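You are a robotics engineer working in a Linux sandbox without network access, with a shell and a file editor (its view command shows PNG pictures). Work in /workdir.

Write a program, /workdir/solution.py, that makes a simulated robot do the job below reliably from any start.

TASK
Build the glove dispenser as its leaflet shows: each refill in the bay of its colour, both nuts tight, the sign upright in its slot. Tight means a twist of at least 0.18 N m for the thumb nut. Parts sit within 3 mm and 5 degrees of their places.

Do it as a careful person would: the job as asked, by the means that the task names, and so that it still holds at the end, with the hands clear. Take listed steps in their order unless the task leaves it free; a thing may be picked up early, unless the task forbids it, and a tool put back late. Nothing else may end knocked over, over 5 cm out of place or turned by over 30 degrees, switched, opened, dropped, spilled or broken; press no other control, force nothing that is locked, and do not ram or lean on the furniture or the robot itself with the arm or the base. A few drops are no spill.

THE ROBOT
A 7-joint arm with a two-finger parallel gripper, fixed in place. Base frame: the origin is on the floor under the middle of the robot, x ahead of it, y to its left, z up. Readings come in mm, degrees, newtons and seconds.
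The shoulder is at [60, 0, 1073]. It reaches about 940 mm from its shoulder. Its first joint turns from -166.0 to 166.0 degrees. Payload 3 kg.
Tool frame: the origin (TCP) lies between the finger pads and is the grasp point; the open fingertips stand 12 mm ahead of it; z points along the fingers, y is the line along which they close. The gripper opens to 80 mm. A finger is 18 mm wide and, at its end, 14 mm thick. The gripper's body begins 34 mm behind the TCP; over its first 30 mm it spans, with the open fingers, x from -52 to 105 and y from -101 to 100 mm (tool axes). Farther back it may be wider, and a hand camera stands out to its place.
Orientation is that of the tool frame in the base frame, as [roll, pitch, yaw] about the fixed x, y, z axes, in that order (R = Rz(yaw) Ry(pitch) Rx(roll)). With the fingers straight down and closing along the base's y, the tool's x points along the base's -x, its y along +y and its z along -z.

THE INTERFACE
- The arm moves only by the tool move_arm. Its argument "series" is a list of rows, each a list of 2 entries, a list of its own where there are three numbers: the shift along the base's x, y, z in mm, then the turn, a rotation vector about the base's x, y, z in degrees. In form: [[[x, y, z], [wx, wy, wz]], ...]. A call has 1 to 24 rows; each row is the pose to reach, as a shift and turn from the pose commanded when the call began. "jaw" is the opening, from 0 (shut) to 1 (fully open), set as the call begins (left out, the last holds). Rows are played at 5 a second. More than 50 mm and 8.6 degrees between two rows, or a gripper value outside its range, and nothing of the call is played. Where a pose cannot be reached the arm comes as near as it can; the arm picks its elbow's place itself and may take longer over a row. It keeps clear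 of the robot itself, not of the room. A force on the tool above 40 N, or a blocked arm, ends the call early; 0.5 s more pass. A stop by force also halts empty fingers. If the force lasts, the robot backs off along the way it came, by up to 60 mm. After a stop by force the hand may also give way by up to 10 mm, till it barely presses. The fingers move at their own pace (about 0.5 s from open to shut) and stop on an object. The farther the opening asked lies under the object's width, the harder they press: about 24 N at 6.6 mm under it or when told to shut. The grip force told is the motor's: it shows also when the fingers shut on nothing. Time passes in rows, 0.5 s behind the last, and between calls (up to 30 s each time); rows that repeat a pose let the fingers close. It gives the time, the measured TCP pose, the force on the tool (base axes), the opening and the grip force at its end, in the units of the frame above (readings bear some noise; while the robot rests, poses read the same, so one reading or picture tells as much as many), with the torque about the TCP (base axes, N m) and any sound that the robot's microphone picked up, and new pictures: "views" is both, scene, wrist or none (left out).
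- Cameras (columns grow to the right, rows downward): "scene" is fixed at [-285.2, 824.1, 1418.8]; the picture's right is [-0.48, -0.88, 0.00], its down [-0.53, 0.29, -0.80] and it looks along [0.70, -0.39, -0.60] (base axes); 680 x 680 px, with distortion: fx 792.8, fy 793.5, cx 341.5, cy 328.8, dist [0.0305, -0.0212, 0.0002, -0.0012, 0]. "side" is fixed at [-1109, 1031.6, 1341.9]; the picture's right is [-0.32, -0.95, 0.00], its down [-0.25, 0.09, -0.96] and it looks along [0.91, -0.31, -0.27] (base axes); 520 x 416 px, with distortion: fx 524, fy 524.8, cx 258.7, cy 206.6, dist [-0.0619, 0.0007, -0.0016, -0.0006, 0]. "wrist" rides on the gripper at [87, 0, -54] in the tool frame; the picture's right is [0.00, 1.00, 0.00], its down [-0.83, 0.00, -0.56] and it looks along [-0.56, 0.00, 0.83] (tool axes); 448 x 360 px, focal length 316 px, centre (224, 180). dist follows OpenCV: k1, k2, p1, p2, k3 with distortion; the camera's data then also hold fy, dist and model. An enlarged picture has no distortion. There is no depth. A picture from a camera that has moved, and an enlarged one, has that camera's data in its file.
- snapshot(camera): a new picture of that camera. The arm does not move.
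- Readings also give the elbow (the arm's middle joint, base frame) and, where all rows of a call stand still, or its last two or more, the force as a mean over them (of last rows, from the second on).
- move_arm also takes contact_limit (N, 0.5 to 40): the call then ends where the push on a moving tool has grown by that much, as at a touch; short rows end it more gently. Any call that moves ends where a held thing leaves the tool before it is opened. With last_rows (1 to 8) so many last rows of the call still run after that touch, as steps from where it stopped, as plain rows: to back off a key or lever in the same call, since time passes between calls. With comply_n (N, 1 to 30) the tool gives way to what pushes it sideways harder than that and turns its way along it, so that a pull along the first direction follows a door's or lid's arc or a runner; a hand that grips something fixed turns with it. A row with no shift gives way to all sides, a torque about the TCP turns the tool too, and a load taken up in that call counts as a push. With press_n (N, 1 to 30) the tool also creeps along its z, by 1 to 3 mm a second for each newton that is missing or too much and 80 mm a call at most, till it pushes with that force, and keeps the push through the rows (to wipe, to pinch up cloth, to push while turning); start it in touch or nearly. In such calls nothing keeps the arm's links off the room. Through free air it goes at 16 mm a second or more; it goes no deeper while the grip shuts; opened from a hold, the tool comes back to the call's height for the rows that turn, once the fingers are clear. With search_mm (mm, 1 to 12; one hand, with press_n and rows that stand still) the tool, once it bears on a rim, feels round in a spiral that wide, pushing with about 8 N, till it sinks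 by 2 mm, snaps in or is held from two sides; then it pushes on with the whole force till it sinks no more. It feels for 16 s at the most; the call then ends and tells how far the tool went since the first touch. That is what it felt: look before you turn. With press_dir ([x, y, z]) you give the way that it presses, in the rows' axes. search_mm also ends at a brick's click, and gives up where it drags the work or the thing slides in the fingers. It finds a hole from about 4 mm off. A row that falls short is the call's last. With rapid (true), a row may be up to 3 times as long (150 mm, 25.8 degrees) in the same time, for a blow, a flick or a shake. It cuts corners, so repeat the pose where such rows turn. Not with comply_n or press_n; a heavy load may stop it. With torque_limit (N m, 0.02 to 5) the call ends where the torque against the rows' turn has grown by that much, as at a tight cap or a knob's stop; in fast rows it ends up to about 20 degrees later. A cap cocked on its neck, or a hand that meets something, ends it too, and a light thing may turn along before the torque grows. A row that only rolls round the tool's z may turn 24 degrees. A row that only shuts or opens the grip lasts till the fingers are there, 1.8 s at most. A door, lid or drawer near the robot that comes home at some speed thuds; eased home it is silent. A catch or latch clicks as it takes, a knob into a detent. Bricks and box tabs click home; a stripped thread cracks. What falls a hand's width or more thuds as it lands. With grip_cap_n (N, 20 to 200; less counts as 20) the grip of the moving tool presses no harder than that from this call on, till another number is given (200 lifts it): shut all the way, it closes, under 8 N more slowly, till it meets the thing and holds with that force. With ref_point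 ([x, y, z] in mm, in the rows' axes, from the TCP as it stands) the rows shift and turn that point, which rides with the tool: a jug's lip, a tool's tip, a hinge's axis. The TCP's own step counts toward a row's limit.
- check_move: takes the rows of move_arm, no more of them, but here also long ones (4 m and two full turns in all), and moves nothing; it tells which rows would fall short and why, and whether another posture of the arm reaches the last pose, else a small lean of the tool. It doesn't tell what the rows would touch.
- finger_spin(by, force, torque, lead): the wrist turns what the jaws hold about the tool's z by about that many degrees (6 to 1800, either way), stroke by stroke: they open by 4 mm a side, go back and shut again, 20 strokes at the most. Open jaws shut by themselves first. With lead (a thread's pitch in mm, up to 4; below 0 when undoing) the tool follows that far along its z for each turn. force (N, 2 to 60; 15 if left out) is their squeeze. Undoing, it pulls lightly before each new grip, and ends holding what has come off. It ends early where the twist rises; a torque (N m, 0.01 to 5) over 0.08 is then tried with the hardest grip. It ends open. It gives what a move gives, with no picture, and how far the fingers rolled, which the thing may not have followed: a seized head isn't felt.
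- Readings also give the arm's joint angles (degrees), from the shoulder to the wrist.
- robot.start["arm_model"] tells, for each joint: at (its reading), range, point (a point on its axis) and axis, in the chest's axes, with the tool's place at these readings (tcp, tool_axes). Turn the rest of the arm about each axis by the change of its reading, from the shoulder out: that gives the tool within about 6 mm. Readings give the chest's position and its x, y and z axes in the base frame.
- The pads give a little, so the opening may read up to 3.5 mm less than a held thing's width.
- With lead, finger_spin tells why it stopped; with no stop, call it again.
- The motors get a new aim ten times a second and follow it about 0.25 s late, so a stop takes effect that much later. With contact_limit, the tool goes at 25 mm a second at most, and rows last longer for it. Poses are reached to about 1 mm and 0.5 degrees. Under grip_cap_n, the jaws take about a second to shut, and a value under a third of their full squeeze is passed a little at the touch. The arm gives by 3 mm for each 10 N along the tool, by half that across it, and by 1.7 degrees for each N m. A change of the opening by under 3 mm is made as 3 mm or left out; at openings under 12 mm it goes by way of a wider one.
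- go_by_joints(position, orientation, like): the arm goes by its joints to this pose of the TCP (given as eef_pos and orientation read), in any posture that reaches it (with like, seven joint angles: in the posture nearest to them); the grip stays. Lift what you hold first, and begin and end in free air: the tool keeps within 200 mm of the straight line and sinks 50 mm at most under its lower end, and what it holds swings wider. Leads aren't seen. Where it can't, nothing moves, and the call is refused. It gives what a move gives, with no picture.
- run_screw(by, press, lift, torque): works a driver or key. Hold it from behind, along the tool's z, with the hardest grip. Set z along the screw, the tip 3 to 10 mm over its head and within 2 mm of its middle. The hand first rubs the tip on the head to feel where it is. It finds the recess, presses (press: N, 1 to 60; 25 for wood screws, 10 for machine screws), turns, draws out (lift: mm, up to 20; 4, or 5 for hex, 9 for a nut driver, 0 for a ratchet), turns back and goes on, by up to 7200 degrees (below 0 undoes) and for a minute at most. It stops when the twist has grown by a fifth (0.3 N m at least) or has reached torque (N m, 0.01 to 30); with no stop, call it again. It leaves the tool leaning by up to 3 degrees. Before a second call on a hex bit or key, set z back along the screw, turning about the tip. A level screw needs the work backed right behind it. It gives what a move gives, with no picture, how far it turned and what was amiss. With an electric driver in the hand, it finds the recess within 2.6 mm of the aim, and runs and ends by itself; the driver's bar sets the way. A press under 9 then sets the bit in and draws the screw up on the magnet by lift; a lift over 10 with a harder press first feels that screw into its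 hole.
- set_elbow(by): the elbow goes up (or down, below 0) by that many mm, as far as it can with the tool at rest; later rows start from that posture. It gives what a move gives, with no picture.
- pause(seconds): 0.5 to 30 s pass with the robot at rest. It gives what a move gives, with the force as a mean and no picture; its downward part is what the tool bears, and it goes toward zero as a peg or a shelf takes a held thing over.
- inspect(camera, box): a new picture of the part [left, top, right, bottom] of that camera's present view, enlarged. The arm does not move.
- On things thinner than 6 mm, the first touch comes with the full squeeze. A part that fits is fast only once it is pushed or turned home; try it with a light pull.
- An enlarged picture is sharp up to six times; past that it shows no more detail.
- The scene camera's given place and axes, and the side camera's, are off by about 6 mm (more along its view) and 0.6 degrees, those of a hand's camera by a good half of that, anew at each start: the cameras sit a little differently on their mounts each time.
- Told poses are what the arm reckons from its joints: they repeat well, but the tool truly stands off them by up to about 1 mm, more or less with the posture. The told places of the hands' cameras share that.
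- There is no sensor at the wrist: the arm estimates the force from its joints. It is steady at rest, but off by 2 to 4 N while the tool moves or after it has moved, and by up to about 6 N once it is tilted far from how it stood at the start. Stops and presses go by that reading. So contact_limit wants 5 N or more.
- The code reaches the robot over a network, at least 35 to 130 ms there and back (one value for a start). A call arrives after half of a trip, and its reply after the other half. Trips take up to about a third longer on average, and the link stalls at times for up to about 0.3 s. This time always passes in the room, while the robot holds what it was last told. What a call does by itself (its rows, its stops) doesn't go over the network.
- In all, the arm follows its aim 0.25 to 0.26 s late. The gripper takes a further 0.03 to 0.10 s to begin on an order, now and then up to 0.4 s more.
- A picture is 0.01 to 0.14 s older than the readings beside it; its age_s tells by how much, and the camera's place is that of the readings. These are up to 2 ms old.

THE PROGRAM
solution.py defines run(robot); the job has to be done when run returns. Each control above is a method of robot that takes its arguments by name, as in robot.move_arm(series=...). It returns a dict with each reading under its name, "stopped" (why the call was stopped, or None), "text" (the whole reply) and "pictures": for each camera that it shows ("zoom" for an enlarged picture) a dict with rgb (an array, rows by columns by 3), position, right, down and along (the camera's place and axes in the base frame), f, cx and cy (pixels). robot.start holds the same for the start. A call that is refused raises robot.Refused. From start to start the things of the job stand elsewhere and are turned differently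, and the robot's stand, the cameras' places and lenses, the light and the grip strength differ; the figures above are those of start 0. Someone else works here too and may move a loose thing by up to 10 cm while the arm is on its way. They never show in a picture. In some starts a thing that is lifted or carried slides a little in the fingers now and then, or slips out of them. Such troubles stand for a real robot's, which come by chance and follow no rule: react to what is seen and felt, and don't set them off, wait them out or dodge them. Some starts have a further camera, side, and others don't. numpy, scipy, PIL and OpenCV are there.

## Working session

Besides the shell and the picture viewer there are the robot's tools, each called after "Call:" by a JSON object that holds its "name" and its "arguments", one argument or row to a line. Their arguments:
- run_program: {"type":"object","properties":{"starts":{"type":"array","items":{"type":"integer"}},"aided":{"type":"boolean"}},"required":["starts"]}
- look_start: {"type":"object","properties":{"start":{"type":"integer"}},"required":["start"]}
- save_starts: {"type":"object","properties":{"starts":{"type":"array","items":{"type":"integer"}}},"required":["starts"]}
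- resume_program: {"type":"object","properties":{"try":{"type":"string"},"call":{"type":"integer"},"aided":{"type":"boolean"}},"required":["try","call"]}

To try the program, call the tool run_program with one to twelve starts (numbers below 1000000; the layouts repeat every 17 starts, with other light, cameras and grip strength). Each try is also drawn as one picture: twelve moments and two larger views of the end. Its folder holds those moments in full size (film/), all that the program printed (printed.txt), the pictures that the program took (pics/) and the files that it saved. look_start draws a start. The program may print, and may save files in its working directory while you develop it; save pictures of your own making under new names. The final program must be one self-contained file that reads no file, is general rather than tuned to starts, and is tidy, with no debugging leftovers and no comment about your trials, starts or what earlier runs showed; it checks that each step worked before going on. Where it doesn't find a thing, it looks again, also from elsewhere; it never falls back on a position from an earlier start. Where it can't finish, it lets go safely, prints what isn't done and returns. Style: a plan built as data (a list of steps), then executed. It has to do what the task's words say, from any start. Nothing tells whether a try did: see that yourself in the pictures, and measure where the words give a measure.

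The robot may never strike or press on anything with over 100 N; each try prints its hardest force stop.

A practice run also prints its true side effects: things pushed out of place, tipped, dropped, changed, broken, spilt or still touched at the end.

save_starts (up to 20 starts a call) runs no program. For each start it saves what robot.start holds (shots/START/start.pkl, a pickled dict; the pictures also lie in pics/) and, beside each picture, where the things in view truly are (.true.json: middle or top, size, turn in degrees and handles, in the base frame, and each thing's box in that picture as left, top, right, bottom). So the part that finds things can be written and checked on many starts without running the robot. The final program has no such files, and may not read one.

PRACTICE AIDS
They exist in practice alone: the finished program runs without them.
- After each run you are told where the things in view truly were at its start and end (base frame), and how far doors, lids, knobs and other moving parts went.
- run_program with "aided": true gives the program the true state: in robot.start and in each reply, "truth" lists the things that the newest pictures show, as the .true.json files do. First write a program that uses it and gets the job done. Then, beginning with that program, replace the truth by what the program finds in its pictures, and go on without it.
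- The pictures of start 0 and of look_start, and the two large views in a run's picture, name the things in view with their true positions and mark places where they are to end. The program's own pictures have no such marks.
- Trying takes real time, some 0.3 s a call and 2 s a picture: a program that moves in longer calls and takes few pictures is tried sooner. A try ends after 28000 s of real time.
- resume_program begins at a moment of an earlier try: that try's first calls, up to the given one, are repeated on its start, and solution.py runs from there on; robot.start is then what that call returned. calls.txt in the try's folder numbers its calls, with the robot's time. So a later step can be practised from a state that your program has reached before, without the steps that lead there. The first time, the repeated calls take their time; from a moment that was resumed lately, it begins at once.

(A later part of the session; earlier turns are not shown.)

```bash
cd /workdir && cat dev/src/c_vision.py dev/src/d_arm.py
```

```text
# ---------------------------------------------------------------- pictures

HUES = {"orange": (25, 22), "green": (140, 28), "teal": (182, 24), "blue": (222, 24)}


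class Picture:
    """An undistorted picture, with its camera's pose and the boxes of the fingers in it."""

    def __init__(self, data, mount=np.eye(4), fingers=()):
        self.told = shift(*data["position"])
        self.told[:3, :3] = Rotation.from_matrix(np.array([data["right"], data["down"], data["along"]]).T).as_matrix()
        self.camera = self.told @ mount
        self.focus, self.middle = data["f"], np.array([data["cx"], data["cy"]]) - 0.5
        self.size = np.array(data["rgb"].shape[1::-1])
        self.fingers = list(fingers)
        self.image = cv2.GaussianBlur(data["rgb"].astype(np.float32), (0, 0), 0.7)
        self.grain = max(0.5, float(np.median(np.abs(self.image[1:] - self.image[:-1]))))
        self._colours = {}

    @property
    def eye(self):
        return self.camera[:3, 3]

    def project(self, points):
        """Pixels and depths of points."""
        local = carry(inverse(self.camera), points)
        depth = np.maximum(local[..., 2], 1e-3)
        return self.middle + self.focus * local[..., :2] / depth[..., None], depth

    def ray(self, pixel):
        return self.camera[:3, :3] @ np.r_[(pixel - self.middle) / self.focus, 1]

    def shows(self, points, boxes=()):
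        """Which points lie within the picture and behind none of the boxes or fingers."""
        pixels, depth = self.project(points)
        free = (depth > 10) & np.all((pixels > 3) & (pixels < self.size - 4), axis=1)
        for pose, half in list(boxes) + self.fingers:
            back = inverse(pose)
            start = carry(back, points)
            way = unit(carry(back, self.eye) - start) + 1e-9
            low, high = (0.1 - half - start) / way, (half - 0.1 - start) / way
            leave = np.maximum(low, high).min(1)
            free &= (leave < np.minimum(low, high).max(1)) | (leave < 0.5)
        return free

    def read(self, layer, pixels):
        pixels = np.atleast_2d(pixels).astype(np.float32)
        pixels = pixels[None] if pixels.ndim == 2 else pixels
        return cv2.remap(layer, pixels, None, cv2.INTER_LINEAR, borderMode=cv2.BORDER_REPLICATE)

    def colour(self, name):
        """How well each pixel has the named colour, from 0 to 1."""
        if not self._colours:
            soft = cv2.GaussianBlur(self.image, (0, 0), 0.8) + 3
            tint = (soft / soft.mean(2, keepdims=True))[::4, ::4].reshape(-1, 3)
            greyish = tint[np.ptp(tint, axis=1) < 0.3]
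            cast = np.median(greyish, 0) if len(greyish) > 0.08 * len(tint) else np.ones(3)
            hue, purity, value = cv2.split(cv2.cvtColor((soft / cast).astype(np.float32), cv2.COLOR_RGB2HSV))
            usual = np.median(value)
            for colour, (middle, spread) in HUES.items():
                least = 0.62 if colour == "orange" else 0.3
                akin = ramp(abs(wrap(hue - middle)), spread + 6, spread - 6)
                self._colours[colour] = akin * ramp(purity, least, least + 0.12)
            self._colours["grey"] = ramp(purity, 0.36, 0.22)
            self._colours["white"] = self._colours["grey"] * ramp(value, min(0.7 * usual, 35), min(1.5 * usual, 70))
            self._colours["black"] = ramp(purity, 0.42, 0.27) * ramp(value, 2.2 * usual, 1.5 * usual)
        return self._colours[name]


def ramp(values, low, high):
    return np.clip((values - low) / (high - low), 0, 1).astype(np.float32)


def boxes_of(shape, pose):
    return placed(shape.solids, pose)


# ---------------------------------------------------------------- fitting a shape to pictures

RADII = (4, 2.5, 1.5, 0.9, 0.6)     # how far round its edges a shape's image is sought, pass by pass


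@dataclass
class Fit:
    pose: np.ndarray
    support: float = 0.0        # share of the visible edges that the pictures bear out
    colour: float = 0.0         # share of the visible spots that have the right colour
    seen: float = 0.0           # share of the edges facing the camera that are in view
    information: np.ndarray = field(default_factory=lambda: np.eye(6) * 1e-6)

    @property
    def score(self):
        return self.support + 0.5 * self.colour


class Matches:
    """For the visible edge points of a posed shape, the nearest strong edge in a picture."""

    def __init__(self, picture, shape, pose, boxes, radius, doubt=np.eye(6) * 9):
        local, tangents, dark, curves, probes = shape.edges_from(carry(inverse(pose), picture.eye))
        points = carry(pose, local)
        pixels, depth = picture.project(points)
        along = picture.project(carry(pose, local + tangents * 0.1))[0] - pixels
        stretch = np.linalg.norm(along, axis=1) * 10
        keep = picture.shows(carry(pose, probes), list(boxes) + boxes_of(shape, pose))
        keep &= stretch * depth > 0.15 * picture.focus
        self.picture, self.seen = picture, keep.mean() if len(keep) else 0.0
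        self.local, self.count = local[keep], int(keep.sum())
        if not self.count:
            return
        pixels, along, curves = pixels[keep], unit(along[keep]), curves[keep]
        self.normal = along[:, ::-1] * [-1, 1]
        self.scale = picture.focus / depth[keep]
        darker = np.sign(((picture.project(carry(pose, local + dark * 0.1))[0][keep] - pixels) * self.normal).sum(1))
        possible = 2.5 * np.linalg.norm(self.sensitivity(pose)[1] @ doubt, axis=1) + 0.3 * self.scale
        self.window = np.clip(np.minimum(radius * self.scale, possible), 1.6, 60)
        offset, strength = self.search(pixels, along, darker)
        self.target = pixels + offset[:, None] * self.normal
        self.firmness = ramp(strength, 1.5 * picture.grain, 5 * picture.grain)
        self.share = np.minimum(1, 4 / np.bincount(curves)[curves])
        self.length = np.sqrt(self.share) * np.minimum(1, stretch[keep] / self.scale)
        self.near = abs(offset) < np.maximum(0.9, 0.5 * self.scale)

    def search(self, pixels, along, darker):
        steps = np.arange(-np.ceil(self.window.max()) - 1, np.ceil(self.window.max()) + 1.1, 0.5)
        line = pixels[:, None] + steps[None, :, None] * self.normal[:, None]
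        profile = sum(self.picture.read(self.picture.image, line + k * along[:, None]) for k in (-1.3, 0, 1.3)) / 3
        slope = profile[:, 2:] - profile[:, :-2]
        strength = np.where(darker[:, None] * slope.sum(2) > 0, 0, np.sqrt((slope ** 2).mean(2)))
        before, here, after = strength[:, :-2], strength[:, 1:-1], strength[:, 2:]
        distance = steps[2:-2] / self.window[:, None]
        peaks = (here >= before) & (here > after) & (abs(distance) <= 1)
        best = np.arange(len(pixels)), np.argmax(peaks * np.sqrt(here) * np.exp(-0.5 * distance ** 2), axis=1)
        bend = np.minimum(before[best] - 2 * here[best] + after[best], -1e-6)
        offset = steps[2:-2][best[1]] + np.clip(0.25 * (before[best] - after[best]) / bend, -0.5, 0.5)
        return offset, here[best] * peaks[best]

    def sensitivity(self, pose):
        """The points' pixels, and how they move across their edges with a shift and a turn of the thing."""
        points = carry(pose, self.local)
        pixels, depth = self.picture.project(points)
        inward = -((pixels - self.picture.middle) * self.normal).sum(1)
        gradient = np.column_stack([self.normal * self.picture.focus, inward]) / depth[:, None]
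        gradient = gradient @ self.picture.camera[:3, :3].T
        return pixels, np.hstack([gradient, np.cross(points - pose[:3, 3], gradient) * np.pi / 180])

    def equations(self, pose):
        """Weighted Jacobian and residuals."""
        pixels, jacobian = self.sensitivity(pose)
        residual = ((pixels - self.target) * self.normal).sum(1)
        robust = 1 / (1 + (residual / (0.3 * self.window)) ** 2) ** 2
        weight = np.sqrt(robust * self.firmness * self.share) / np.hypot(0.45, 0.15 * self.scale)
        return jacobian * weight[:, None], residual * weight


def colour_agreement(picture, shape, pose, boxes):
    points = carry(pose, np.reshape([spot[0] for spot in shape.spots], (-1, 3)))
    faces = np.reshape([spot[1] for spot in shape.spots], (-1, 3)) @ pose[:3, :3].T
    names = np.array([spot[2] for spot in shape.spots])
    shown = picture.shows(points, list(boxes) + boxes_of(shape, pose))
    shown &= (unit(picture.eye - points) * faces).sum(1) > 0.33
    votes = [picture.read(picture.colour(name), picture.project(points[shown & (names == name)])[0]).mean()
             for name in set(names[shown])]
    return float(np.mean(votes)) if votes else 0.5


def fit_shape(pictures, shape, guess, slack, boxes=(), radii=RADII, axes=np.eye(3)):
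    """Refine a pose. slack is how far it may leave the guess, in shifts and turns along the axes."""
    pose = guess.copy()
    prior = np.kron(np.eye(2), axes.T) / np.array(slack, float)[:, None]
    for radius in radii:
        matches = [m for m in (Matches(p, shape, pose, boxes, radius, np.linalg.inv(prior)) for p in pictures) if m.count]
        if sum(m.count for m in matches) < 12:
            return Fit(guess)
        for _ in range(3):
            rows = [m.equations(pose) for m in matches] + [(prior, prior @ difference(guess, pose))]
            jacobian, residual = np.vstack([r[0] for r in rows]), np.concatenate([r[1] for r in rows])
            information = jacobian.T @ jacobian
            step = -np.linalg.solve(information, jacobian.T @ residual)
            position = pose[:3, 3] + step[:3]
            pose = turn(step[3:], 1.0) @ pose
            pose[:3, 3] = position
    support = sum((m.length * m.near * m.firmness).sum() for m in matches) / sum(m.length.sum() for m in matches)
    return Fit(pose, float(support), colour_agreement(pictures[0], shape, pose, boxes),
               max(m.seen for m in matches), information)


def best_fit(pictures, shape, guesses, slack, boxes, enough, radii=RADII, axes=np.eye(3)):
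    """The best fit from several guesses, the first being the likeliest; ends at one that is borne out well enough."""
    best = fit_shape(pictures, shape, guesses[0], slack, boxes, [radius for radius in radii if radius <= 1.5], axes)
    for guess in guesses:
        fit = fit_shape(pictures, shape, guess, slack, boxes, radii, axes)
        if fit.support > best.support + (0.02 if apart(fit.pose, best.pose)[0] > 1 else -0.02):
            best = fit
        if best.support > enough:
            break
    return best


def near(pose, step):
    """A pose and its neighbours on the table."""
    return [pose @ shift(x, y) for x, y in itertools.product((0, step, -step), repeat=2)]


# ---------------------------------------------------------------- searching a picture

def colour_patches(picture, colour, bridge):
    """Middles and areas of a colour's patches on a level plane 1 mm under the eye; small gaps are bridged."""
    mask = (picture.colour(colour) > 0.4).astype(np.uint8)
    count, groups = cv2.connectedComponents(cv2.dilate(mask, np.ones((bridge, bridge))))
    for number in range(1, count):
        hull = cv2.convexHull(cv2.findNonZero(mask * (groups == number)))[:, 0]
        rays = np.array([picture.ray(pixel) for pixel in hull])
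        if cv2.contourArea(hull) > 15 and rays[:, 2].max() < -0.1:
            moments = cv2.moments((rays[:, :2] / -rays[:, 2:] * 1000).astype(np.float32))
            yield colour, np.array([moments["m10"], moments["m01"]]) / moments["m00"] / 1000, moments["m00"] / 1e6


def label_rows(picture):
    """Guesses of the base's pose and of its bays' colours, from three coloured labels in a row."""
    guesses = []
    for bridge in (31, 21, 13, 7, 3):
        for trio in itertools.product(*(colour_patches(picture, colour, bridge) for colour in REFILL_COLOURS)):
            for left, middle, right in itertools.permutations(trio):
                drop = 2 * BAY_PITCH / max(np.linalg.norm(right[1] - left[1]), 1e-6)
                if (drop < 1500 and np.linalg.norm(left[1] + right[1] - 2 * middle[1]) * drop < 16
                        and all(150 < patch[2] * drop ** 2 < 1200 for patch in trio)):
                    row = picture.eye + np.r_[(left[1] + middle[1] + right[1]) / 3, -1] * drop
                    pose = shift(*row) @ turn(Z, bearing(right[1] - left[1])) @ shift(0, -LABEL_Y, -0.8)
                    if all(apart(pose, other)[0] > 5 for other, _ in guesses):
                        guesses.append((pose, (left[0], middle[0], right[0])))
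    return guesses


class TopView:
    """A picture laid flat on level planes over a square of the table, as layers of edges and colours."""

    def __init__(self, picture, middle, half, cell):
        self.picture, self.cell = picture, cell
        steps = np.arange(-half, half + cell, cell)
        self.grid = np.dstack(np.meshgrid(middle[0] + steps, middle[1] + steps))
        self.layers = {}

    def layer(self, height, name):
        if (height, name) not in self.layers:
            pixels, depth = self.picture.project(np.dstack([self.grid, np.full(self.grid.shape[:2], height)]))
            inside = ((depth > 10) & np.all((pixels > 1) & (pixels < self.picture.size - 2), axis=2)).astype(np.float32)
            pixels = np.clip(pixels, -1, 2000)
            if name == "edges":
                blur = max(0.3, 0.45 * self.cell * self.picture.focus / max(self.picture.eye[2] - height, 50))
                flat = np.sqrt(self.picture.read(cv2.GaussianBlur(self.picture.image, (0, 0), blur), pixels))
                gx, gy = cv2.Sobel(flat, -1, 1, 0), cv2.Sobel(flat, -1, 0, 1)
                power = (gx ** 2 + gy ** 2).mean(2) + 4.0
                layers = [(gx ** 2 - gy ** 2).mean(2) / power, 2 * (gx * gy).mean(2) / power,
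                          gx.mean(2) / np.sqrt(power), gy.mean(2) / np.sqrt(power)]
            else:
                layers = [self.picture.read(self.picture.colour(name), pixels)]
            self.layers[height, name] = [layer * inside for layer in layers]
        return self.layers[height, name]

    def scores(self, terms, angle, margin):
        """The sum of the terms with the thing turned by an angle, for each place of its origin."""
        spin = turn(Z, angle)
        size = len(self.grid) - 2 * margin
        total = np.zeros((size, size), np.float32)
        for point, name, normal, signed, weight in terms:
            column, row = np.rint(carry(spin, point)[:2] / self.cell).astype(int) + margin
            nx, ny = spin[:2, :2] @ normal[:2]
            gains = (1,) if name != "edges" else (0, 0, nx, ny) if signed else (nx * nx - ny * ny, 2 * nx * ny)
            for gain, layer in zip(gains, self.layer(2 * round(point[2] / 2), name)):
                if gain:
                    total += layer[row:row + size, column:column + size] * np.float32(gain * weight)
        return total


def search_terms(shape, rest, cell):
    """What shows from above of a thing at rest: (point, layer, edge normal, whether signed, weight)."""
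    rows, up = shape.samples(), rest[2, :3]
    upward = 0.75 * abs(up).max()
    rows = rows[np.maximum(rows[:, 6:9] @ up, rows[:, 9:12] @ up) > upward]
    curves = [rows[rows[:, 16] == number] for number in np.unique(rows[:, 16])]
    terms = []
    for curve in curves:
        count = int(np.clip(np.linalg.norm(curve[-1, :3] - curve[0, :3]) / (3 * cell) + 1, 2, 12))
        for row in curve[((np.arange(count) + 0.5) * len(curve) / count).astype(int)]:
            normal = unit(np.cross(Z, rest[:3, :3] @ row[3:6]))
            darker = np.sign(normal @ rest[:3, :3] @ row[12:15])
            terms.append([carry(rest, row[:3]), "edges", normal * (-darker or 1), bool(darker), count ** -0.5])
    total = sum(term[4] for term in terms)
    terms = [term[:4] + [term[4] / total] for term in terms]
    spots = [spot for spot in shape.spots if spot[1] @ up > upward or (spot[2] == "teal" and spot[1] @ up > -0.5)]
    return terms + [[carry(rest, point), colour, NONE, False, 0.8 / len(spots)] for point, _, colour in spots]


def search_picture(picture, shape, rests, middle, reach, period, count):
    """The likeliest poses within reach of the middle, for a thing that rests as in one of the given poses."""
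    extent = max(np.linalg.norm((abs(rest[:3, :3]) @ shape.half)[:2]) for rest in rests)
    cell = 1.5 if extent < 30 else 2.5
    margin = int(extent / cell) + 2
    view = TopView(picture, middle, reach + margin * cell, cell)
    angles = np.linspace(0, period, max(1, int(np.radians(period) * extent / (2.2 * cell))), endpoint=False)
    found = []
    for rest in rests:
        terms = search_terms(shape, rest, cell)
        best, best_angle = -np.inf, 0
        for angle in angles:
            scores = view.scores(terms, angle, margin)
            best, best_angle = np.maximum(best, scores), np.where(scores > best, angle, best_angle)
        for _ in range(count):
            row, column = np.unravel_index(np.argmax(best), best.shape)
            pose = shift(*view.grid[row + margin, column + margin]) @ turn(Z, best_angle[row, column]) @ rest
            found.append((best[row, column], pose))
            cv2.circle(best, (int(column), int(row)), int(14 / cell), 0, -1)
    return [pose for score, pose in sorted(found, key=first, reverse=True) if score >= 0.55]


# ---------------------------------------------------------------- the arm

def rows_of(steps):
    """Rows for the robot. Each turn is told so that it runs on from the one before, also past a half turn."""
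    rows, before = [], NONE
    for step in steps:
        before = min(step[3:], step[3:] - 360 * unit(step[3:]), key=lambda spin: np.linalg.norm(spin - before))
        rows.append([np.round(step[:3], 1).tolist(), np.round(before, 1).tolist()])
    return rows


class Arm:
    """Absolute moves, on top of the robot's relative rows."""

    def __init__(self, robot):
        self.robot = robot
        self.note(robot.start)
        model = robot.start["arm_model"]
        shoulder, elbow, wrist = (np.array(model["point"][k]) for k in (1, 3, 5))
        lever = np.array(model["tcp"]) - wrist
        self.shoulder = np.array(robot.start["chest position"]) + shoulder
        self.span = np.linalg.norm(elbow - shoulder) + np.linalg.norm(wrist - elbow)
        self.wrist_back = lever @ np.array(model["tool_axes"])[:, 2]
        self.wrist_side = np.sqrt(lever @ lever - self.wrist_back ** 2)
        self.roll_range = model["range"][6]

    def note(self, reply):
        self.reply = reply
        self.pose = shift(*reply["eef_pos"])
        self.pose[:3, :3] = Rotation.from_euler("xyz", reply["orientation"], degrees=True).as_matrix()
        self.gap = reply["finger_gap"]
        self.force = np.array(reply["contact_force"])
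        self.joints = reply["joint angles"]
        return reply["stopped"]

    def ask(self, control, **arguments):
        try:
            return getattr(self.robot, control)(**arguments)
        except self.robot.Refused as refusal:
            raise Trouble(f"the robot refused: {refusal}") from refusal

    def rest(self):
        """Wait until the arm stands still."""
        for _ in range(6):
            before = self.pose
            self.note(self.ask("pause", seconds=0.5))
            distance, angle = apart(before, self.pose)
            if distance < 0.3 and angle < 0.2:
                return

    def azimuth(self, point):
        return bearing(point - self.shoulder)

    def posture(self, tool):
        """Reach to spare and the last joint's angle for a tool pose, with the elbow up."""
        arm = carry(inverse(tool), self.shoulder) + Z * self.wrist_back
        spare = self.span - np.hypot(np.hypot(arm[0], arm[1]) - self.wrist_side, arm[2])
        middle = np.mean(self.roll_range)
        return spare, wrap(-bearing(arm) - middle) + middle

    def strain(self, tool):
        """Zero for a pose that is easy to reach, above 10 for one that is out of reach."""
        spare, roll = self.posture(tool)
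        margin = min(roll - self.roll_range[0], self.roll_range[1] - roll)
        return (max(0, 1 - spare / 35) ** 2 + max(0, 1 - margin / 45) ** 2) * 3 + 10 * (spare < 3 or margin < 8)

    def path(self, start, goal, step, swing):
        """Poses along the straight line, rolling the way round that the last joint allows, and kept within reach."""
        about = heading_of(goal) - heading_of(start)
        roll = self.posture(start)[1]
        if start is self.pose:
            roll = self.joints[6] + wrap(roll - self.joints[6])
        wanted = wrap(self.azimuth(goal[:3, 3]) - self.azimuth(start[:3, 3])) - self.posture(goal)[1] + roll
        about = wanted + wrap(about - wanted) if abs(wrap(about)) > 20 else wrap(about)
        rest = difference(start, turn(Z, -about) @ goal)[3:]
        travel = goal[:3, 3] - start[:3, 3]
        count = int(max(1, np.ceil(np.linalg.norm(travel) / step),
                        np.ceil(np.hypot(about, np.linalg.norm(rest)) / swing)))
        poses, spare = [], min(self.posture(start)[0], self.posture(goal)[0], 15)
        for share in np.arange(1, count + 1) / count:
            pose = turn(Z, about * share) @ turn(rest, share) @ start
            pose[:3, 3] = start[:3, 3] + travel * share
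            inward = unit((self.shoulder - pose[:3, 3]) * [1, 1, 0])
            poses.append(shift(*inward * 1.1 * max(0, spare - self.posture(pose)[0])) @ pose)
        return poses

    def reaches(self, goals):
        """Whether the arm could go through these poses, one after the other."""
        poses = [pose for leg in zip([self.pose] + goals, goals) for pose in self.path(*leg, 400, 70)]
        with contextlib.suppress(Trouble):
            reply = self.ask("check_move", series=rows_of(difference(self.pose, pose) for pose in poses))
            return not reply.get("would fall short", "").startswith("row")
        return False

    def play(self, steps, **options):
        """Play rows of shifts and turns. Gives the reason of a stop, or None."""
        return self.note(self.ask("move_arm", series=rows_of(steps), **options))

    def move(self, goal, step=40.0, swing=7.5, **options):
        """Move straight to the goal and make sure of being there."""
        poses, origin = self.path(self.pose, goal, step, swing), self.pose
        for start in range(0, len(poses), 22):
            stretch = poses[start:start + 22]
            stop = self.play([difference(origin, pose) for pose in stretch + stretch[-1:]], **options)
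            origin = stretch[-1]
            distance, angle = apart(self.pose, origin)
            if stop or distance > 8 or angle > 4:
                raise Trouble(stop or "the arm fell short")

    def settle(self, goal, point):
        """Close in on the goal's orientation, then on the place of the given point, as well as the arm resolves them."""
        held = carry(inverse(goal), point)
        self.creep(lambda: np.r_[NONE, difference(self.pose, goal)[3:]], 0.27)
        self.creep(lambda: np.r_[(point - carry(self.pose, held)) * [1, 1, 0], NONE], 0.45)

    def creep(self, error, enough):
        """The arm answers in steps, so ask for a part of the error at a time and keep the best of the answers."""
        asked, answers = np.zeros(6), []
        for _ in range(6):
            answers.append((np.linalg.norm(error()), asked))
            if answers[-1][0] < enough:
                return
            step = error() * (1.0 if answers[-1][0] > 4 * enough else 0.6)
            asked = asked + step
            self.nudge(step)
        best = min(answers, key=first)
        if best[0] < np.linalg.norm(error()) - 0.2 * enough:
            self.nudge(best[1] - asked)

    def nudge(self, step):
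        if stop := self.play([step, step]):
            raise Trouble(stop)

    def slide(self, distance, step, up=Z, **options):
        """Go straight up, or down if the distance is below zero. Gives the reason of a stop, or None."""
        count = int(np.clip(np.ceil(abs(distance) / step), 1, 24))
        return self.play([np.r_[up * distance * (k + 1) / count, NONE] for k in range(count)], **options)

    def unwind(self):
        """Roll the hand until its last joint has ample room for half a turn clockwise."""
        angle = np.clip(self.joints[6], self.roll_range[0] + 60, self.roll_range[1] - 220) - self.joints[6]
        if abs(angle) > 3:
            self.move(spun(self.pose, angle), swing=8.2)

    @property
    def wound_up(self):
        """Whether the shoulder's joints have crept round against each other, so that one may soon meet its end."""
        return abs(self.joints[0] - self.azimuth(self.pose[:3, 3])) > 85

    def unwind_shoulder(self):
        """Rise, and go by the joints to the posture of the start, a little higher up."""
        start = self.robot.start
        position = (np.array(start["eef_pos"]) + Z * 60).tolist()
        self.slide(position[2] - self.pose[2, 3], 25)
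        self.note(self.ask("go_by_joints", position=position, orientation=start["orientation"],
                           like=start["joint angles"]))

    def set_jaws(self, gap):
        """A stop by force halts the fingers, so they are then told once more."""
        for _ in range(2):
            if not self.play([np.zeros(6)] * 2, jaw=float(np.clip(gap / OPENING, 0, 1))):
                return


def clearance(boxes, others):
    """The least distance between two sets of boxes, as their widest gap along a face's or two edges' normal."""
    if not others:
        return 30.0
    (axes, middle, half), (other_axes, other_middle, other_half) = (
        (np.array([pose[:3, :3].T for pose, _ in group]), np.array([pose[:3, 3] for pose, _ in group]),
         np.array([half for _, half in group])) for group in (boxes, others))
    between = other_middle[None] - middle[:, None]
    reach = np.linalg.norm(half, axis=1)[:, None] + np.linalg.norm(other_half, axis=1)[None]
    a, b = np.nonzero(np.linalg.norm(between, axis=2) < reach + 30)
    if not len(a):
        return 30.0
    crossed = np.cross(axes[a][:, :, None], other_axes[b][:, None]).reshape(-1, 9, 3)
    normals = unit(np.concatenate([axes[a], other_axes[b], crossed], axis=1))
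    gaps = (abs(normals @ between[a, b][..., None]) - abs(normals @ axes[a].transpose(0, 2, 1)) @ half[a][..., None]
            - abs(normals @ other_axes[b].transpose(0, 2, 1)) @ other_half[b][..., None])[..., 0]
    gaps[np.linalg.norm(normals, axis=2) < 0.9] = -np.inf
    return float(min(30.0, gaps.max(1).min()))
```

```bash
cd /workdir && cat dev/src/e_kit.py dev/src/f_bench.py
```

```text
# ---------------------------------------------------------------- the kit

THREAD = 6.2    # how far over its seat a nut meets its thread
LEAD = 1.0      # how far a nut goes in one turn


@dataclass(eq=False)
class Kind:
    name: str
    shape: Shape
    depth: float            # how far under its top the TCP takes it
    offsets: tuple          # where along it the TCP may take it, the best place first
    entry: float            # how far over its seat it first meets the base
    mark: float             # how far from its middle it meets a stud, or the end of its bay or slot
    leeway: float = 4       # how much wider than it the fingers open to let it go
    leans: tuple = (0,)     # the angles at which it may stand in its seat
    round: bool = False
    drilled: bool = True    # whether it goes over studs, and not between walls

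    @property
    def width(self):
        return 2 * self.shape.half[0]

    @property
    def foot(self):
        return -Z * self.shape.half[2]

    @property
    def flips(self):
        """The turns about its length after which it is as good as before."""
        return [turn(Y, angle) for angle in ((0, 180) if self.drilled and not self.round else (0,))]

    def across(self, grip):
        """Its size between the fingers."""
        return 2 * self.shape.half[np.argmax(abs(grip[1, :3]))]

    def opening(self, grip):
        return min(OPENING, self.across(grip) + 10)

    def resting(self, pose, height):
        return raised(pose, height - lowest([(pose, self.shape.half)]))

    def attitudes(self):
        """Ways in which it may lie after a fall."""
        if self.round:
            return [np.eye(4)]
        if self is SIGN:
            return [turn(X, slope) for slope in (0, 7, -7)]
        rolls = np.arange(0, 181 / len(self.flips), 22.5)
        return [turn(X, slope) @ turn(Y, roll) for slope in (0, 20, -20, 40, -40) for roll in rolls] + [turn(X, 90)]

    def snags(self):
        """Ways in which it may hang over its seat, by one end or by both, as poses of its foot."""
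        if self.round:
            return []
        height = min(self.entry, SLOT_TOP)
        slope = np.degrees(height / (2 * self.shape.half[1]))
        return [shift(0, end * along, height / 2) @ turn(X, end * slope)
                for along in ((0,) if self.drilled else (3, 10, 18)) for end in (1, -1)] + [shift(z=6), shift(z=12)]

    def corner(self, grip):
        """The point of its foot that meets the base on the camera's side."""
        return self.foot + Y * self.mark * np.sign(grip[0, 1])


CHEEK = Kind("cheek", drilled_shape((9, 60, 36.5), STUD_Y, "white"), 11, (0, 14, 26, 38, 46, 52), STUD_TOP, STUD_Y)
REFILLS = {colour: Kind(f"{colour} refill", refill_shape(colour), 4.5, (0, 14, 28, 40, 46, 51), 11, 59,
                        drilled=False) for colour in REFILL_COLOURS}
BAR = Kind("keeper bar", drilled_shape((12, 119, 5), STUD_X, "grey"), -4, (42, 50, 58, 66, 74, 82), STUD_TOP - 73, STUD_X)
NUT = Kind("thumb nut", nut_shape(), -2, (0,), STUD_TOP - 83 - THREAD, 0, leeway=12, round=True)
SIGN = Kind("sign", sign_shape(), 13, (14, 26, 38), SLOT_TOP, 75, leeway=20, leans=(0, 3.3, -3.3), drilled=False)
KIT = (SIGN, *REFILLS.values(), CHEEK, CHEEK, BAR, NUT, NUT)


def places(colours):
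    """The kind of part and its seat for each place on a base whose bays have these colours, from the left."""
    found = {"keeper bar": (BAR, shift(0, STUD_Y, 78) @ turn(Z, 90)),
             "sign": (SIGN, shift(0, SLOT_Y, 67.5) @ turn(Z, 90))}
    for side, x in (("left", -STUD_X), ("right", STUD_X)):
        found[f"{side} cheek"] = CHEEK, shift(x, 0, 36.5)
        found[f"{side} thumb nut"] = NUT, shift(x, STUD_Y, 90.5 + THREAD)
    for x, colour in zip((-BAY_PITCH, 0, BAY_PITCH), colours):
        found[f"{colour} refill"] = REFILLS[colour], shift(x, 0, 36)
    return found


@dataclass(eq=False)
class Part:
    kind: Kind
    pose: np.ndarray = None     # where it is, if that is known
    last: np.ndarray = None     # where it was before it was taken or went missing
    home: np.ndarray = None     # where it was first seen
    grip: np.ndarray = None     # its pose in the tool's frame, while it is held
    seat: np.ndarray = None     # its pose on the base, once it is fitted
    caught: bool = False        # whether it has failed to go in

    @property
    def slope(self):
        return np.degrees(np.arcsin(self.pose[2, 1]))

    @property
    def fallen(self):
        roll = bearing([self.pose[2, 2], self.pose[2, 0]])
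        return self.seat is None and self.kind is not SIGN and (abs(roll) > 5 or abs(self.slope) > 12)

    @property
    def stance(self):
        """The pose in which the fingers take it: they right it about its top, but leave its ends at their heights."""
        if tilt_of(self.pose) < 2.5:
            return level(self.pose)
        return level(self.pose @ shift(*-self.kind.foot)) @ turn(X, self.slope) @ shift(*self.kind.foot)

    def forget(self):
        self.pose, self.last = None, self.last if self.pose is None else self.pose

    def boxes(self):
        if self.kind.round:
            return [(self.pose @ turn(Z, angle), np.array([13, 5.4, 7.5])) for angle in (0, 45, 90, 135)]
        return boxes_of(self.kind.shape, self.pose)


# ---------------------------------------------------------------- looking at the bench

SURE = 0.7      # the share of a thing's edges that a picture must bear out
ROAM = 430      # how far from the base the hand may go for a look
BUMP = 12       # the push, in N, that ends a way down among the things
LEDGES = (2, 22, 82)    # heights over the table at which a fallen part may lie: on a tray, on the bays, on other parts


class Bench:
    """What is known of the things on the table, and the looks that keep it up to date."""

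    def __init__(self, arm, start):
        self.arm, self.park = arm, arm.pose
        self.lens = inverse(arm.pose) @ Picture(start["pictures"]["wrist"]).told
        self.mount = np.eye(4)
        self.base = self.base_shape = self.colours = None
        self.parts = [Part(kind) for kind in KIT]
        self.sign = self.parts[KIT.index(SIGN)]

    @property
    def table(self):
        return self.base[2, 3] - PLATE_HEIGHT if self.base is not None else self.arm.shoulder[2] - 300

    @property
    def held(self):
        return next((part for part in self.parts if part.grip is not None), None)

    def safe_height(self, tool):
        """The least height of the TCP at which the hand, turned like this, and its load pass over everything."""
        part, turned = self.held, at_height(tool, 0)
        hang = -lowest(placed(finger_boxes(OPENING) + body_boxes(), turned))
        return self.table + 160 + max(hang, 5 - lowest(boxes_of(part.kind.shape, turned @ part.grip)) if part else 0)

    def boxes(self, without=None, base=True, fitted=True):
        """Solid boxes of the things whose places are known."""
        known = [part for part in self.parts
                 if part.pose is not None and part is not without and (fitted or part.seat is None)]
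        return [box for part in known for box in part.boxes()] + (boxes_of(self.base_shape, self.base) if base else [])

    def picture(self, data):
        return Picture(data, self.mount, placed(finger_boxes(self.arm.gap), self.arm.pose))

    def snap(self):
        self.arm.rest()
        if self.held:
            self.held.pose = self.arm.pose @ self.held.grip
        return self.picture(self.arm.ask("snapshot", camera="wrist")["pictures"]["wrist"])

    def zoom(self, whole, points, margin):
        """An enlarged picture of the part of the present view that holds the points."""
        pixels = np.clip(whole.project(np.array(points))[0], 0, whole.size)
        half = whole.size / 2 * np.clip(((np.ptp(pixels, axis=0) + 2 * margin) / whole.size).max(), 1 / 6, 0.8)
        middle = np.clip((pixels.min(0) + pixels.max(0)) / 2, half, whole.size - half)
        box = [int(value) for value in np.r_[middle - half, middle + half]]
        return self.picture(self.arm.ask("inspect", camera="wrist", box=box)["pictures"]["zoom"])

    def travel(self, goal):
        """Go up, across and down to the goal, warily where that is among the things. An empty hand opens on the way."""
        arm, safe = self.arm, max(self.safe_height(self.arm.pose), self.safe_height(goal))
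        options = {} if self.held else {"jaw": 1.0}
        if np.linalg.norm(difference(arm.pose, goal)[:2]) > 15 or apart(arm.pose, goal)[1] > 10:
            if arm.wound_up and not self.held:
                arm.unwind_shoulder()
            if arm.pose[2, 3] < safe - 3:
                arm.move(at_height(arm.pose, safe), step=30)
            if goal[2, 3] < safe - 3:
                arm.move(at_height(goal, safe), **options)
        if goal[2, 3] < self.safe_height(goal) - 3:
            options["contact_limit"] = BUMP
        arm.move(goal, **options)

    def view_pose(self, target, side, distance, tilt):
        """The tool's pose for a look at the target. The side turns the camera round it, from the robot's side."""
        built_in = np.degrees(np.arccos(self.lens[2, 2]))
        tool = hand_pose(NONE, self.arm.azimuth(target) + 180 + side, tilt - built_in)
        camera = tool @ self.lens
        return shift(*(target - camera[:3, 2] * distance - camera[:3, 3])) @ tool

    def side_of(self, target):
        """The side from which the hand, turned as it is, would look at a target."""
        return wrap(heading_of(self.arm.pose) - self.arm.azimuth(target) - 180)

    def look_at(self, target, side, distance, tilt):
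        """Take a picture from the view asked for, or from the nearest one that the arm reaches with ease."""
        side = self.side_of(target) if side is None else side
        options = [(self.view_pose(target, side * share, distance, tilt + more), 3 * (1 - share) + more / 15)
                   for share in (1, 0.85, 0.7, 0.5, 0) for more in (0, 6, 12, 18, 24, 30)]
        tool = min(options, key=lambda option: self.arm.strain(option[0]) + option[1])[0]
        if self.base is not None:
            out = difference(self.base, tool)[:3] * [1, 1, 0]
            tool = shift(*(unit(out) * min(0, ROAM - np.linalg.norm(out)))) @ tool
        self.travel(at_height(tool, max(tool[2, 3], self.safe_height(tool))))
        return self.snap()

    def around(self, point, swing, radius):
        """The point of the table at a radius from the shoulder, swung round it from the given point."""
        return carry(turn(Z, self.arm.azimuth(point) + swing), X * radius) + [*self.arm.shoulder[:2], self.table]

    # the base

    def assembly(self, colours):
        """The shape of the base with all that has been fitted to it."""
        shape = base_shape(colours)
        for part in self.parts:
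            if part.seat is not None:
                shape.add(part.kind.shape, part.seat)
        return shape

    def place_base(self, pose):
        self.base = pose
        for part in self.parts:
            if part.seat is not None:
                part.pose = pose @ part.seat

    def spot_base(self, picture):
        """Seek the base in a picture, by its labels and near its last place. Gives its fit, or None."""
        guesses = [guess for guess in label_rows(picture) if self.colours in (None, guess[1])]
        guesses += [(pose, self.colours) for pose in near(self.base, 8)] if self.base is not None else []
        boxes = boxes_of(self.held.kind.shape, self.arm.pose @ self.held.grip) if self.held else []
        fits = [(fit_shape([picture], self.assembly(colours), pose, (20, 20, 30, 2, 2, 10), boxes, (6, *RADII)), colours)
                for pose, colours in guesses]
        fit, colours = max(fits, key=lambda entry: entry[0].score, default=(Fit(None), None))
        if fit.support < SURE or fit.seen < 0.25:
            return None
        self.colours, self.base_shape = colours, base_shape(colours)
        self.place_base(level(fit.pose))
        return fit

    def find_base(self):
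        """Look for the base with the scene camera; failing that, with the hand camera from several places."""
        self.travel(self.park)
        scene = Picture(self.arm.ask("snapshot", camera="scene")["pictures"]["scene"])
        if self.spot_base(scene):
            return
        aim = scene.eye + scene.camera[:3, 2] * (self.table - scene.eye[2]) / scene.camera[2, 2]
        for swing, radius in itertools.product((0, 18, -18, 36, -36), (620, 460)):
            target = self.around(aim if self.base is None else self.base[:3, 3], swing, radius)
            if self.spot_base(self.look_at(target, 0, 440, 24)):
                return
        raise BaseMoved("the base is nowhere to be seen")

    def follow_base(self):
        """Find the base again after it has been moved."""
        height = self.base[2, 3]
        self.find_base()
        self.place_base(at_height(self.base, height))
        for side in (0, 60, -60):
            if self.spot_base(self.look_at(self.base[:3, 3], side, 380, 34)):
                self.place_base(at_height(self.base, height))
                return
        raise BaseMoved("the base does not show clearly")

    def calibrate(self):
        """Find how the hand camera sits, from looks at the base from all sides and at the fingers."""
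        sightings = []
        for side, tilt in ((-85, 30), (0, 46), (0, 10), (80, 26), (165, 19)):
            picture = self.look_at(self.base[:3, 3], side, 310, tilt)
            if fit := self.spot_base(picture):
                sightings.append((picture, fit, np.diag([0.6, 0.6, 0.6, 0.06, 0.06, 0.06]) ** 2, None))
        if len(sightings) < 3:
            raise BaseMoved("the base did not show clearly from all sides")
        self.solve_mount(sightings)
        whole, tool = self.snap(), self.arm.pose
        pads = [self.zoom(whole, carry(tool, [[9, side * (self.arm.gap / 2 + 7), 0]]), 45) for side in (1, -1)]
        for pad in pads:
            pad.fingers = []
        fit = best_fit(pads, finger_shape(self.arm.gap), [tool @ shift(z=back) for back in (0, 2, -2, 4, -4)],
                       (2, 2, 2, 0.02, 0.02, 0.02), [], 1, (2, 1.2, 0.7, 0.4, 0.3))
        if fit.support > 0.8:
            self.solve_mount(sightings + [(pads[0], fit, np.diag([0.6, 0.6, 0.4, 9, 9, 9]) ** 2, tool)])

    def solve_mount(self, sightings):
        """Sightings are a picture, a fit, its further uncertainty and the thing's pose if that is known."""
        weights = [np.linalg.cholesky(np.linalg.inv(np.linalg.inv(fit.information) + noise)).T
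                   for _, fit, noise, _ in sightings]

        def residuals(values):
            mount, base = from_twist(values[:6]), level(self.base) @ from_twist(values[6:])
            errors = [weight @ difference(picture.told @ mount @ inverse(picture.camera) @ fit.pose,
                                          base if known is None else known)
                      for (picture, fit, _, known), weight in zip(sightings, weights)]
            return np.concatenate(errors + [values[:6] / [4, 4, 8, 0.4, 0.4, 0.4], values[9:11] / 0.3])

        solution = least_squares(residuals, np.zeros(12))
        if abs(solution.fun).max() > 8:
            raise Trouble("the looks at the base disagree")
        self.mount, self.base = from_twist(solution.x[:6]), level(self.base) @ from_twist(solution.x[6:])

    def refit_base(self, pictures, in_front=()):
        """Bring the base's pose up to date, as the camera sees it from here."""
        fit = best_fit(pictures, self.assembly(self.colours), near(self.base, 4), (1.5, 1.5, 0.7, 0.05, 0.05, 0.3),
                       self.boxes(base=False, fitted=False) + list(in_front), 0.8, (3, 2, 1.2, 0.8, 0.6))
        if fit.support < 0.6:
            raise BaseMoved("the base is not where it was")
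        self.place_base(fit.pose)

    def refine_base(self, close_up):
        """Shift the base's pose so that it is right for the spot that an enlarged picture shows."""
        fit = fit_shape([close_up], self.base_shape, self.base, (1, 1, 0.4, 0.01, 0.01, 0.01), self.boxes(base=False),
                        (1.2, 0.8, 0.5, 0.4))
        if fit.support > SURE:
            self.place_base(fit.pose)

    # the parts in their seats

    def look_twice(self, target, side, distance, in_front=()):
        """Two pictures from sides well apart, their cameras set true to each other by the edges of the base."""
        one = self.look_at(target, side, distance, 26)
        self.refit_base([one], in_front)
        over_base, side = inverse(self.base) @ one.camera, self.side_of(target)
        other = self.look_at(target, side - np.copysign(70, side), distance, 26)
        self.refit_base([other], in_front)
        one.camera = self.base @ over_base
        return [one, other]

    def pose_at_seat(self, part, seat, pictures):
        """The part's pose if the pictures show it in its seat or snagged over it, or else None."""
        kind, foot = part.kind, self.base @ seat @ shift(*part.kind.foot)
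        guesses = [foot @ way @ shift(*-kind.foot) for way in [turn(Y, lean) for lean in kind.leans] + kind.snags()]
        slack = (1.5, 1.5, 1.5, 1, 1, 0.01) if kind.round else (3, 3, 2, 1.5, 1.5, 1.5)
        fit = best_fit(pictures, kind.shape, guesses, slack, self.boxes(without=part), 0.9)
        clear = fit.support > (0.3 if kind is NUT else 0.6)     # a black nut hardly stands out from a dark table
        return fit.pose if clear and fit.colour > 0.4 and fit.seen > 0.15 else None

    def sits(self, kind, pose, seat):
        if pose is None:
            return False
        distance, angle = apart(pose @ shift(*kind.foot), self.base @ seat @ shift(*kind.foot))
        return distance < 3 and angle < 4.3

    def book(self, part, seat):
        part.seat, part.pose = seat, self.base @ seat

    def check_seat(self, part, seat):
        """Look at a seat. Book the part as fitted if it sits there, or note its pose if it has snagged."""
        kind = part.kind
        for side in (None, -np.copysign(35, self.side_of(self.base[:3, 3]))):
            place = self.base @ seat
            pictures = self.look_twice(carry(place, -kind.foot), side, 240, boxes_of(kind.shape, place))
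            pose = self.pose_at_seat(part, seat, pictures)
            if self.sits(kind, pose, seat):
                off = to_twist(inverse(self.base @ seat) @ pose)
                self.book(part, seat @ from_twist(off * [1, 1, 0, 0, kind is SIGN, 1]))
                return True
            if pose is not None and not kind.round:
                part.seat, part.pose = None, pose
        return False

    def check_all(self):
        """Make sure that every part is still in its seat."""
        unseen = list(self.parts)
        for side in (35, -80, 80):
            pictures = self.look_twice(carry(self.base, Z * 60), side, 320)
            unseen = [part for part in unseen
                      if not self.sits(part.kind, self.pose_at_seat(part, part.seat, pictures), part.seat)]
            if not unseen:
                return
        raise Trouble("not seen in place: " + ", ".join(part.kind.name for part in unseen))

    # the loose parts

    def see_loose(self, part):
        """Make sure that a part still stands where it was, and bring its pose up to date."""
        pictures = [self.snap()]
        if part.kind.round:
            pictures.append(self.zoom(pictures[0], [part.pose[:3, 3]], 60))
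        slack = {NUT: (4, 4, 1.5, 0.5, 0.5, 0.01), SIGN: (4, 4, 0.1, 0.1, 1, 4)}.get(part.kind, (4, 4, 1.5, 0.5, 0.5, 4))
        fit = best_fit(pictures, part.kind.shape, near(part.pose, 4), slack, self.boxes(without=part), 0.85,
                       axes=part.pose[:3, :3])
        if fit.support < (0.58 if part.kind in (NUT, SIGN) else SURE) or fit.colour < 0.45:
            raise (Trouble if part.seat is None else BaseMoved)(f"the {part.kind.name} is not where it was")
        part.pose = fit.pose

    def accept(self, part, fits, support, colour):
        """Place a part by the best of the fits that are clear and lie where nothing else is, but a stud in its hole."""
        others = [box for box in self.boxes(without=part) if max(box[1][:2]) > 3 or not part.kind.drilled]
        fits = [fit for fit in fits if fit.support > support and fit.colour > colour and fit.seen > 0.6
                and clearance(Part(part.kind, fit.pose).boxes(), others) > -3]
        part.pose = max(fits, key=lambda fit: fit.score, default=Fit(None)).pose

    def spot_part(self, part, picture, middle, reach):
        """Seek a part that stands upright within reach of a point of the table."""
        kind, boxes, floor = part.kind, self.boxes(without=part), self.table + TRAY_FLOOR
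        guesses = search_picture(picture, kind.shape, [kind.resting(np.eye(4), floor)], middle, reach,
                                 1 if kind.round else 180, 6)
        slack = (10, 10, 2, 0.5, 0.5, 0.01 if kind.round else 10)
        fits = [fit_shape([picture], kind.shape, guess, slack, boxes) for guess in guesses]
        best = max(fits, key=lambda fit: fit.support, default=Fit(None))
        if kind is SIGN and best.support > 0.4:     # seen edge-on, it fits nearly as well further along
            guesses = [kind.resting(level(best.pose), floor) @ shift(y=y) for y in sorted(range(-60, 61, 6), key=abs)]
            fits = [best_fit([picture], kind.shape, guesses, slack, boxes, 0.92)]
        self.accept(part, fits, SURE, 0.75)

    def spot_fallen(self, part, side):
        """Seek a part in any attitude round the place where it was lost, and fit it to looks from three sides."""
        kind, boxes, others = part.kind, self.boxes(without=part), self.boxes(without=part, base=False)
        slack = (12, 12, 12, 10, 10, 0.01 if kind.round else 10)
        target = np.r_[part.last[:2, 3], self.table + 30]
        picture = self.look_at(target, side, 390, 10)
        rests = [kind.resting(pose, self.table + height) for pose in kind.attitudes() for height in LEDGES]
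        guesses = [guess for guess in search_picture(picture, kind.shape, rests, target, 150, 1 if kind.round else 360, 3)
                   if clearance([(guess, kind.shape.half)], others) > -8]
        fits = [fit_shape([picture], kind.shape, guess, slack, boxes, (6, *RADII)) for guess in guesses[:60]]
        fits = sorted(fits, key=lambda fit: -fit.score)[:6]
        if not fits:
            return
        pictures = [picture] + [self.look_at(fits[0].pose[:3, 3], side + more, 330, 30) for more in (70, -70)]
        sight = unit(fits[0].pose[:3, 3] - picture.eye)
        self.accept(part, [best_fit(pictures, kind.shape, [shift(*sight * far) @ fit.pose for far in (0, 7, -7, 14, -14)],
                                    slack, boxes, 0.85) for fit in fits], 0.66, 0.55)
        if part.pose is not None and not kind.round:
            part.pose = max(part.pose, part.pose @ turn(Y, 180), key=lambda pose: pose[2, 2] if kind.drilled else sum(
                colour_agreement(picture, kind.shape, pose, boxes) for picture in pictures))

    def missing(self):
        return [part for part in self.parts if part.pose is None]

    def confirm(self, part, side):
        """Look again, from another side: a drawing may pass for a nut, and the sign's ends may have been out of view."""
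        place = part.pose[:3, 3]
        for other in (side + 45, side - 45):
            self.spot_part(part, self.look_at(place, other, 400, 22), place, part.kind.shape.half[1] / 2)
            if part.pose is not None:
                return

    def scan(self, target, side, distance):
        """Take one look for the missing parts, first at their last places, so that none is taken for another."""
        sought = self.missing()
        picture = self.look_at(target, side, distance, 20)
        for part in sought:
            if part.last is not None:
                self.spot_part(part, picture, part.last[:3, 3], 10)
        for part in self.missing():
            self.spot_part(part, picture, target, 300)
        for part in sought:
            if part.kind in (NUT, SIGN) and part.pose is not None:
                self.confirm(part, side)
            if part.home is None:
                part.home = part.pose

    def survey(self):
        """Find all the parts: where they last were, fallen near there, or anywhere on the table."""
        middle = self.base[:3, 3]
        radius = np.linalg.norm((middle - self.arm.shoulder)[:2])
        for side in (0, 70, -70):
            lost = [part for part in self.missing() if part.last is not None]
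            for part in lost:
                if part.pose is None:
                    self.scan(np.r_[part.last[:2, 3], self.table], side, 400)
            for part in lost:
                if part.pose is None:
                    self.spot_fallen(part, side)
            for further, swing in itertools.product((60, 190, -90), (30, -30, 0)):
                if not self.missing():
                    return
                self.scan(self.around(middle, swing * 620 / max(radius, 500), radius + further), side, 440)
        if self.missing():
            raise Trouble("nowhere to be seen: " + ", ".join(part.kind.name for part in self.missing()))
```

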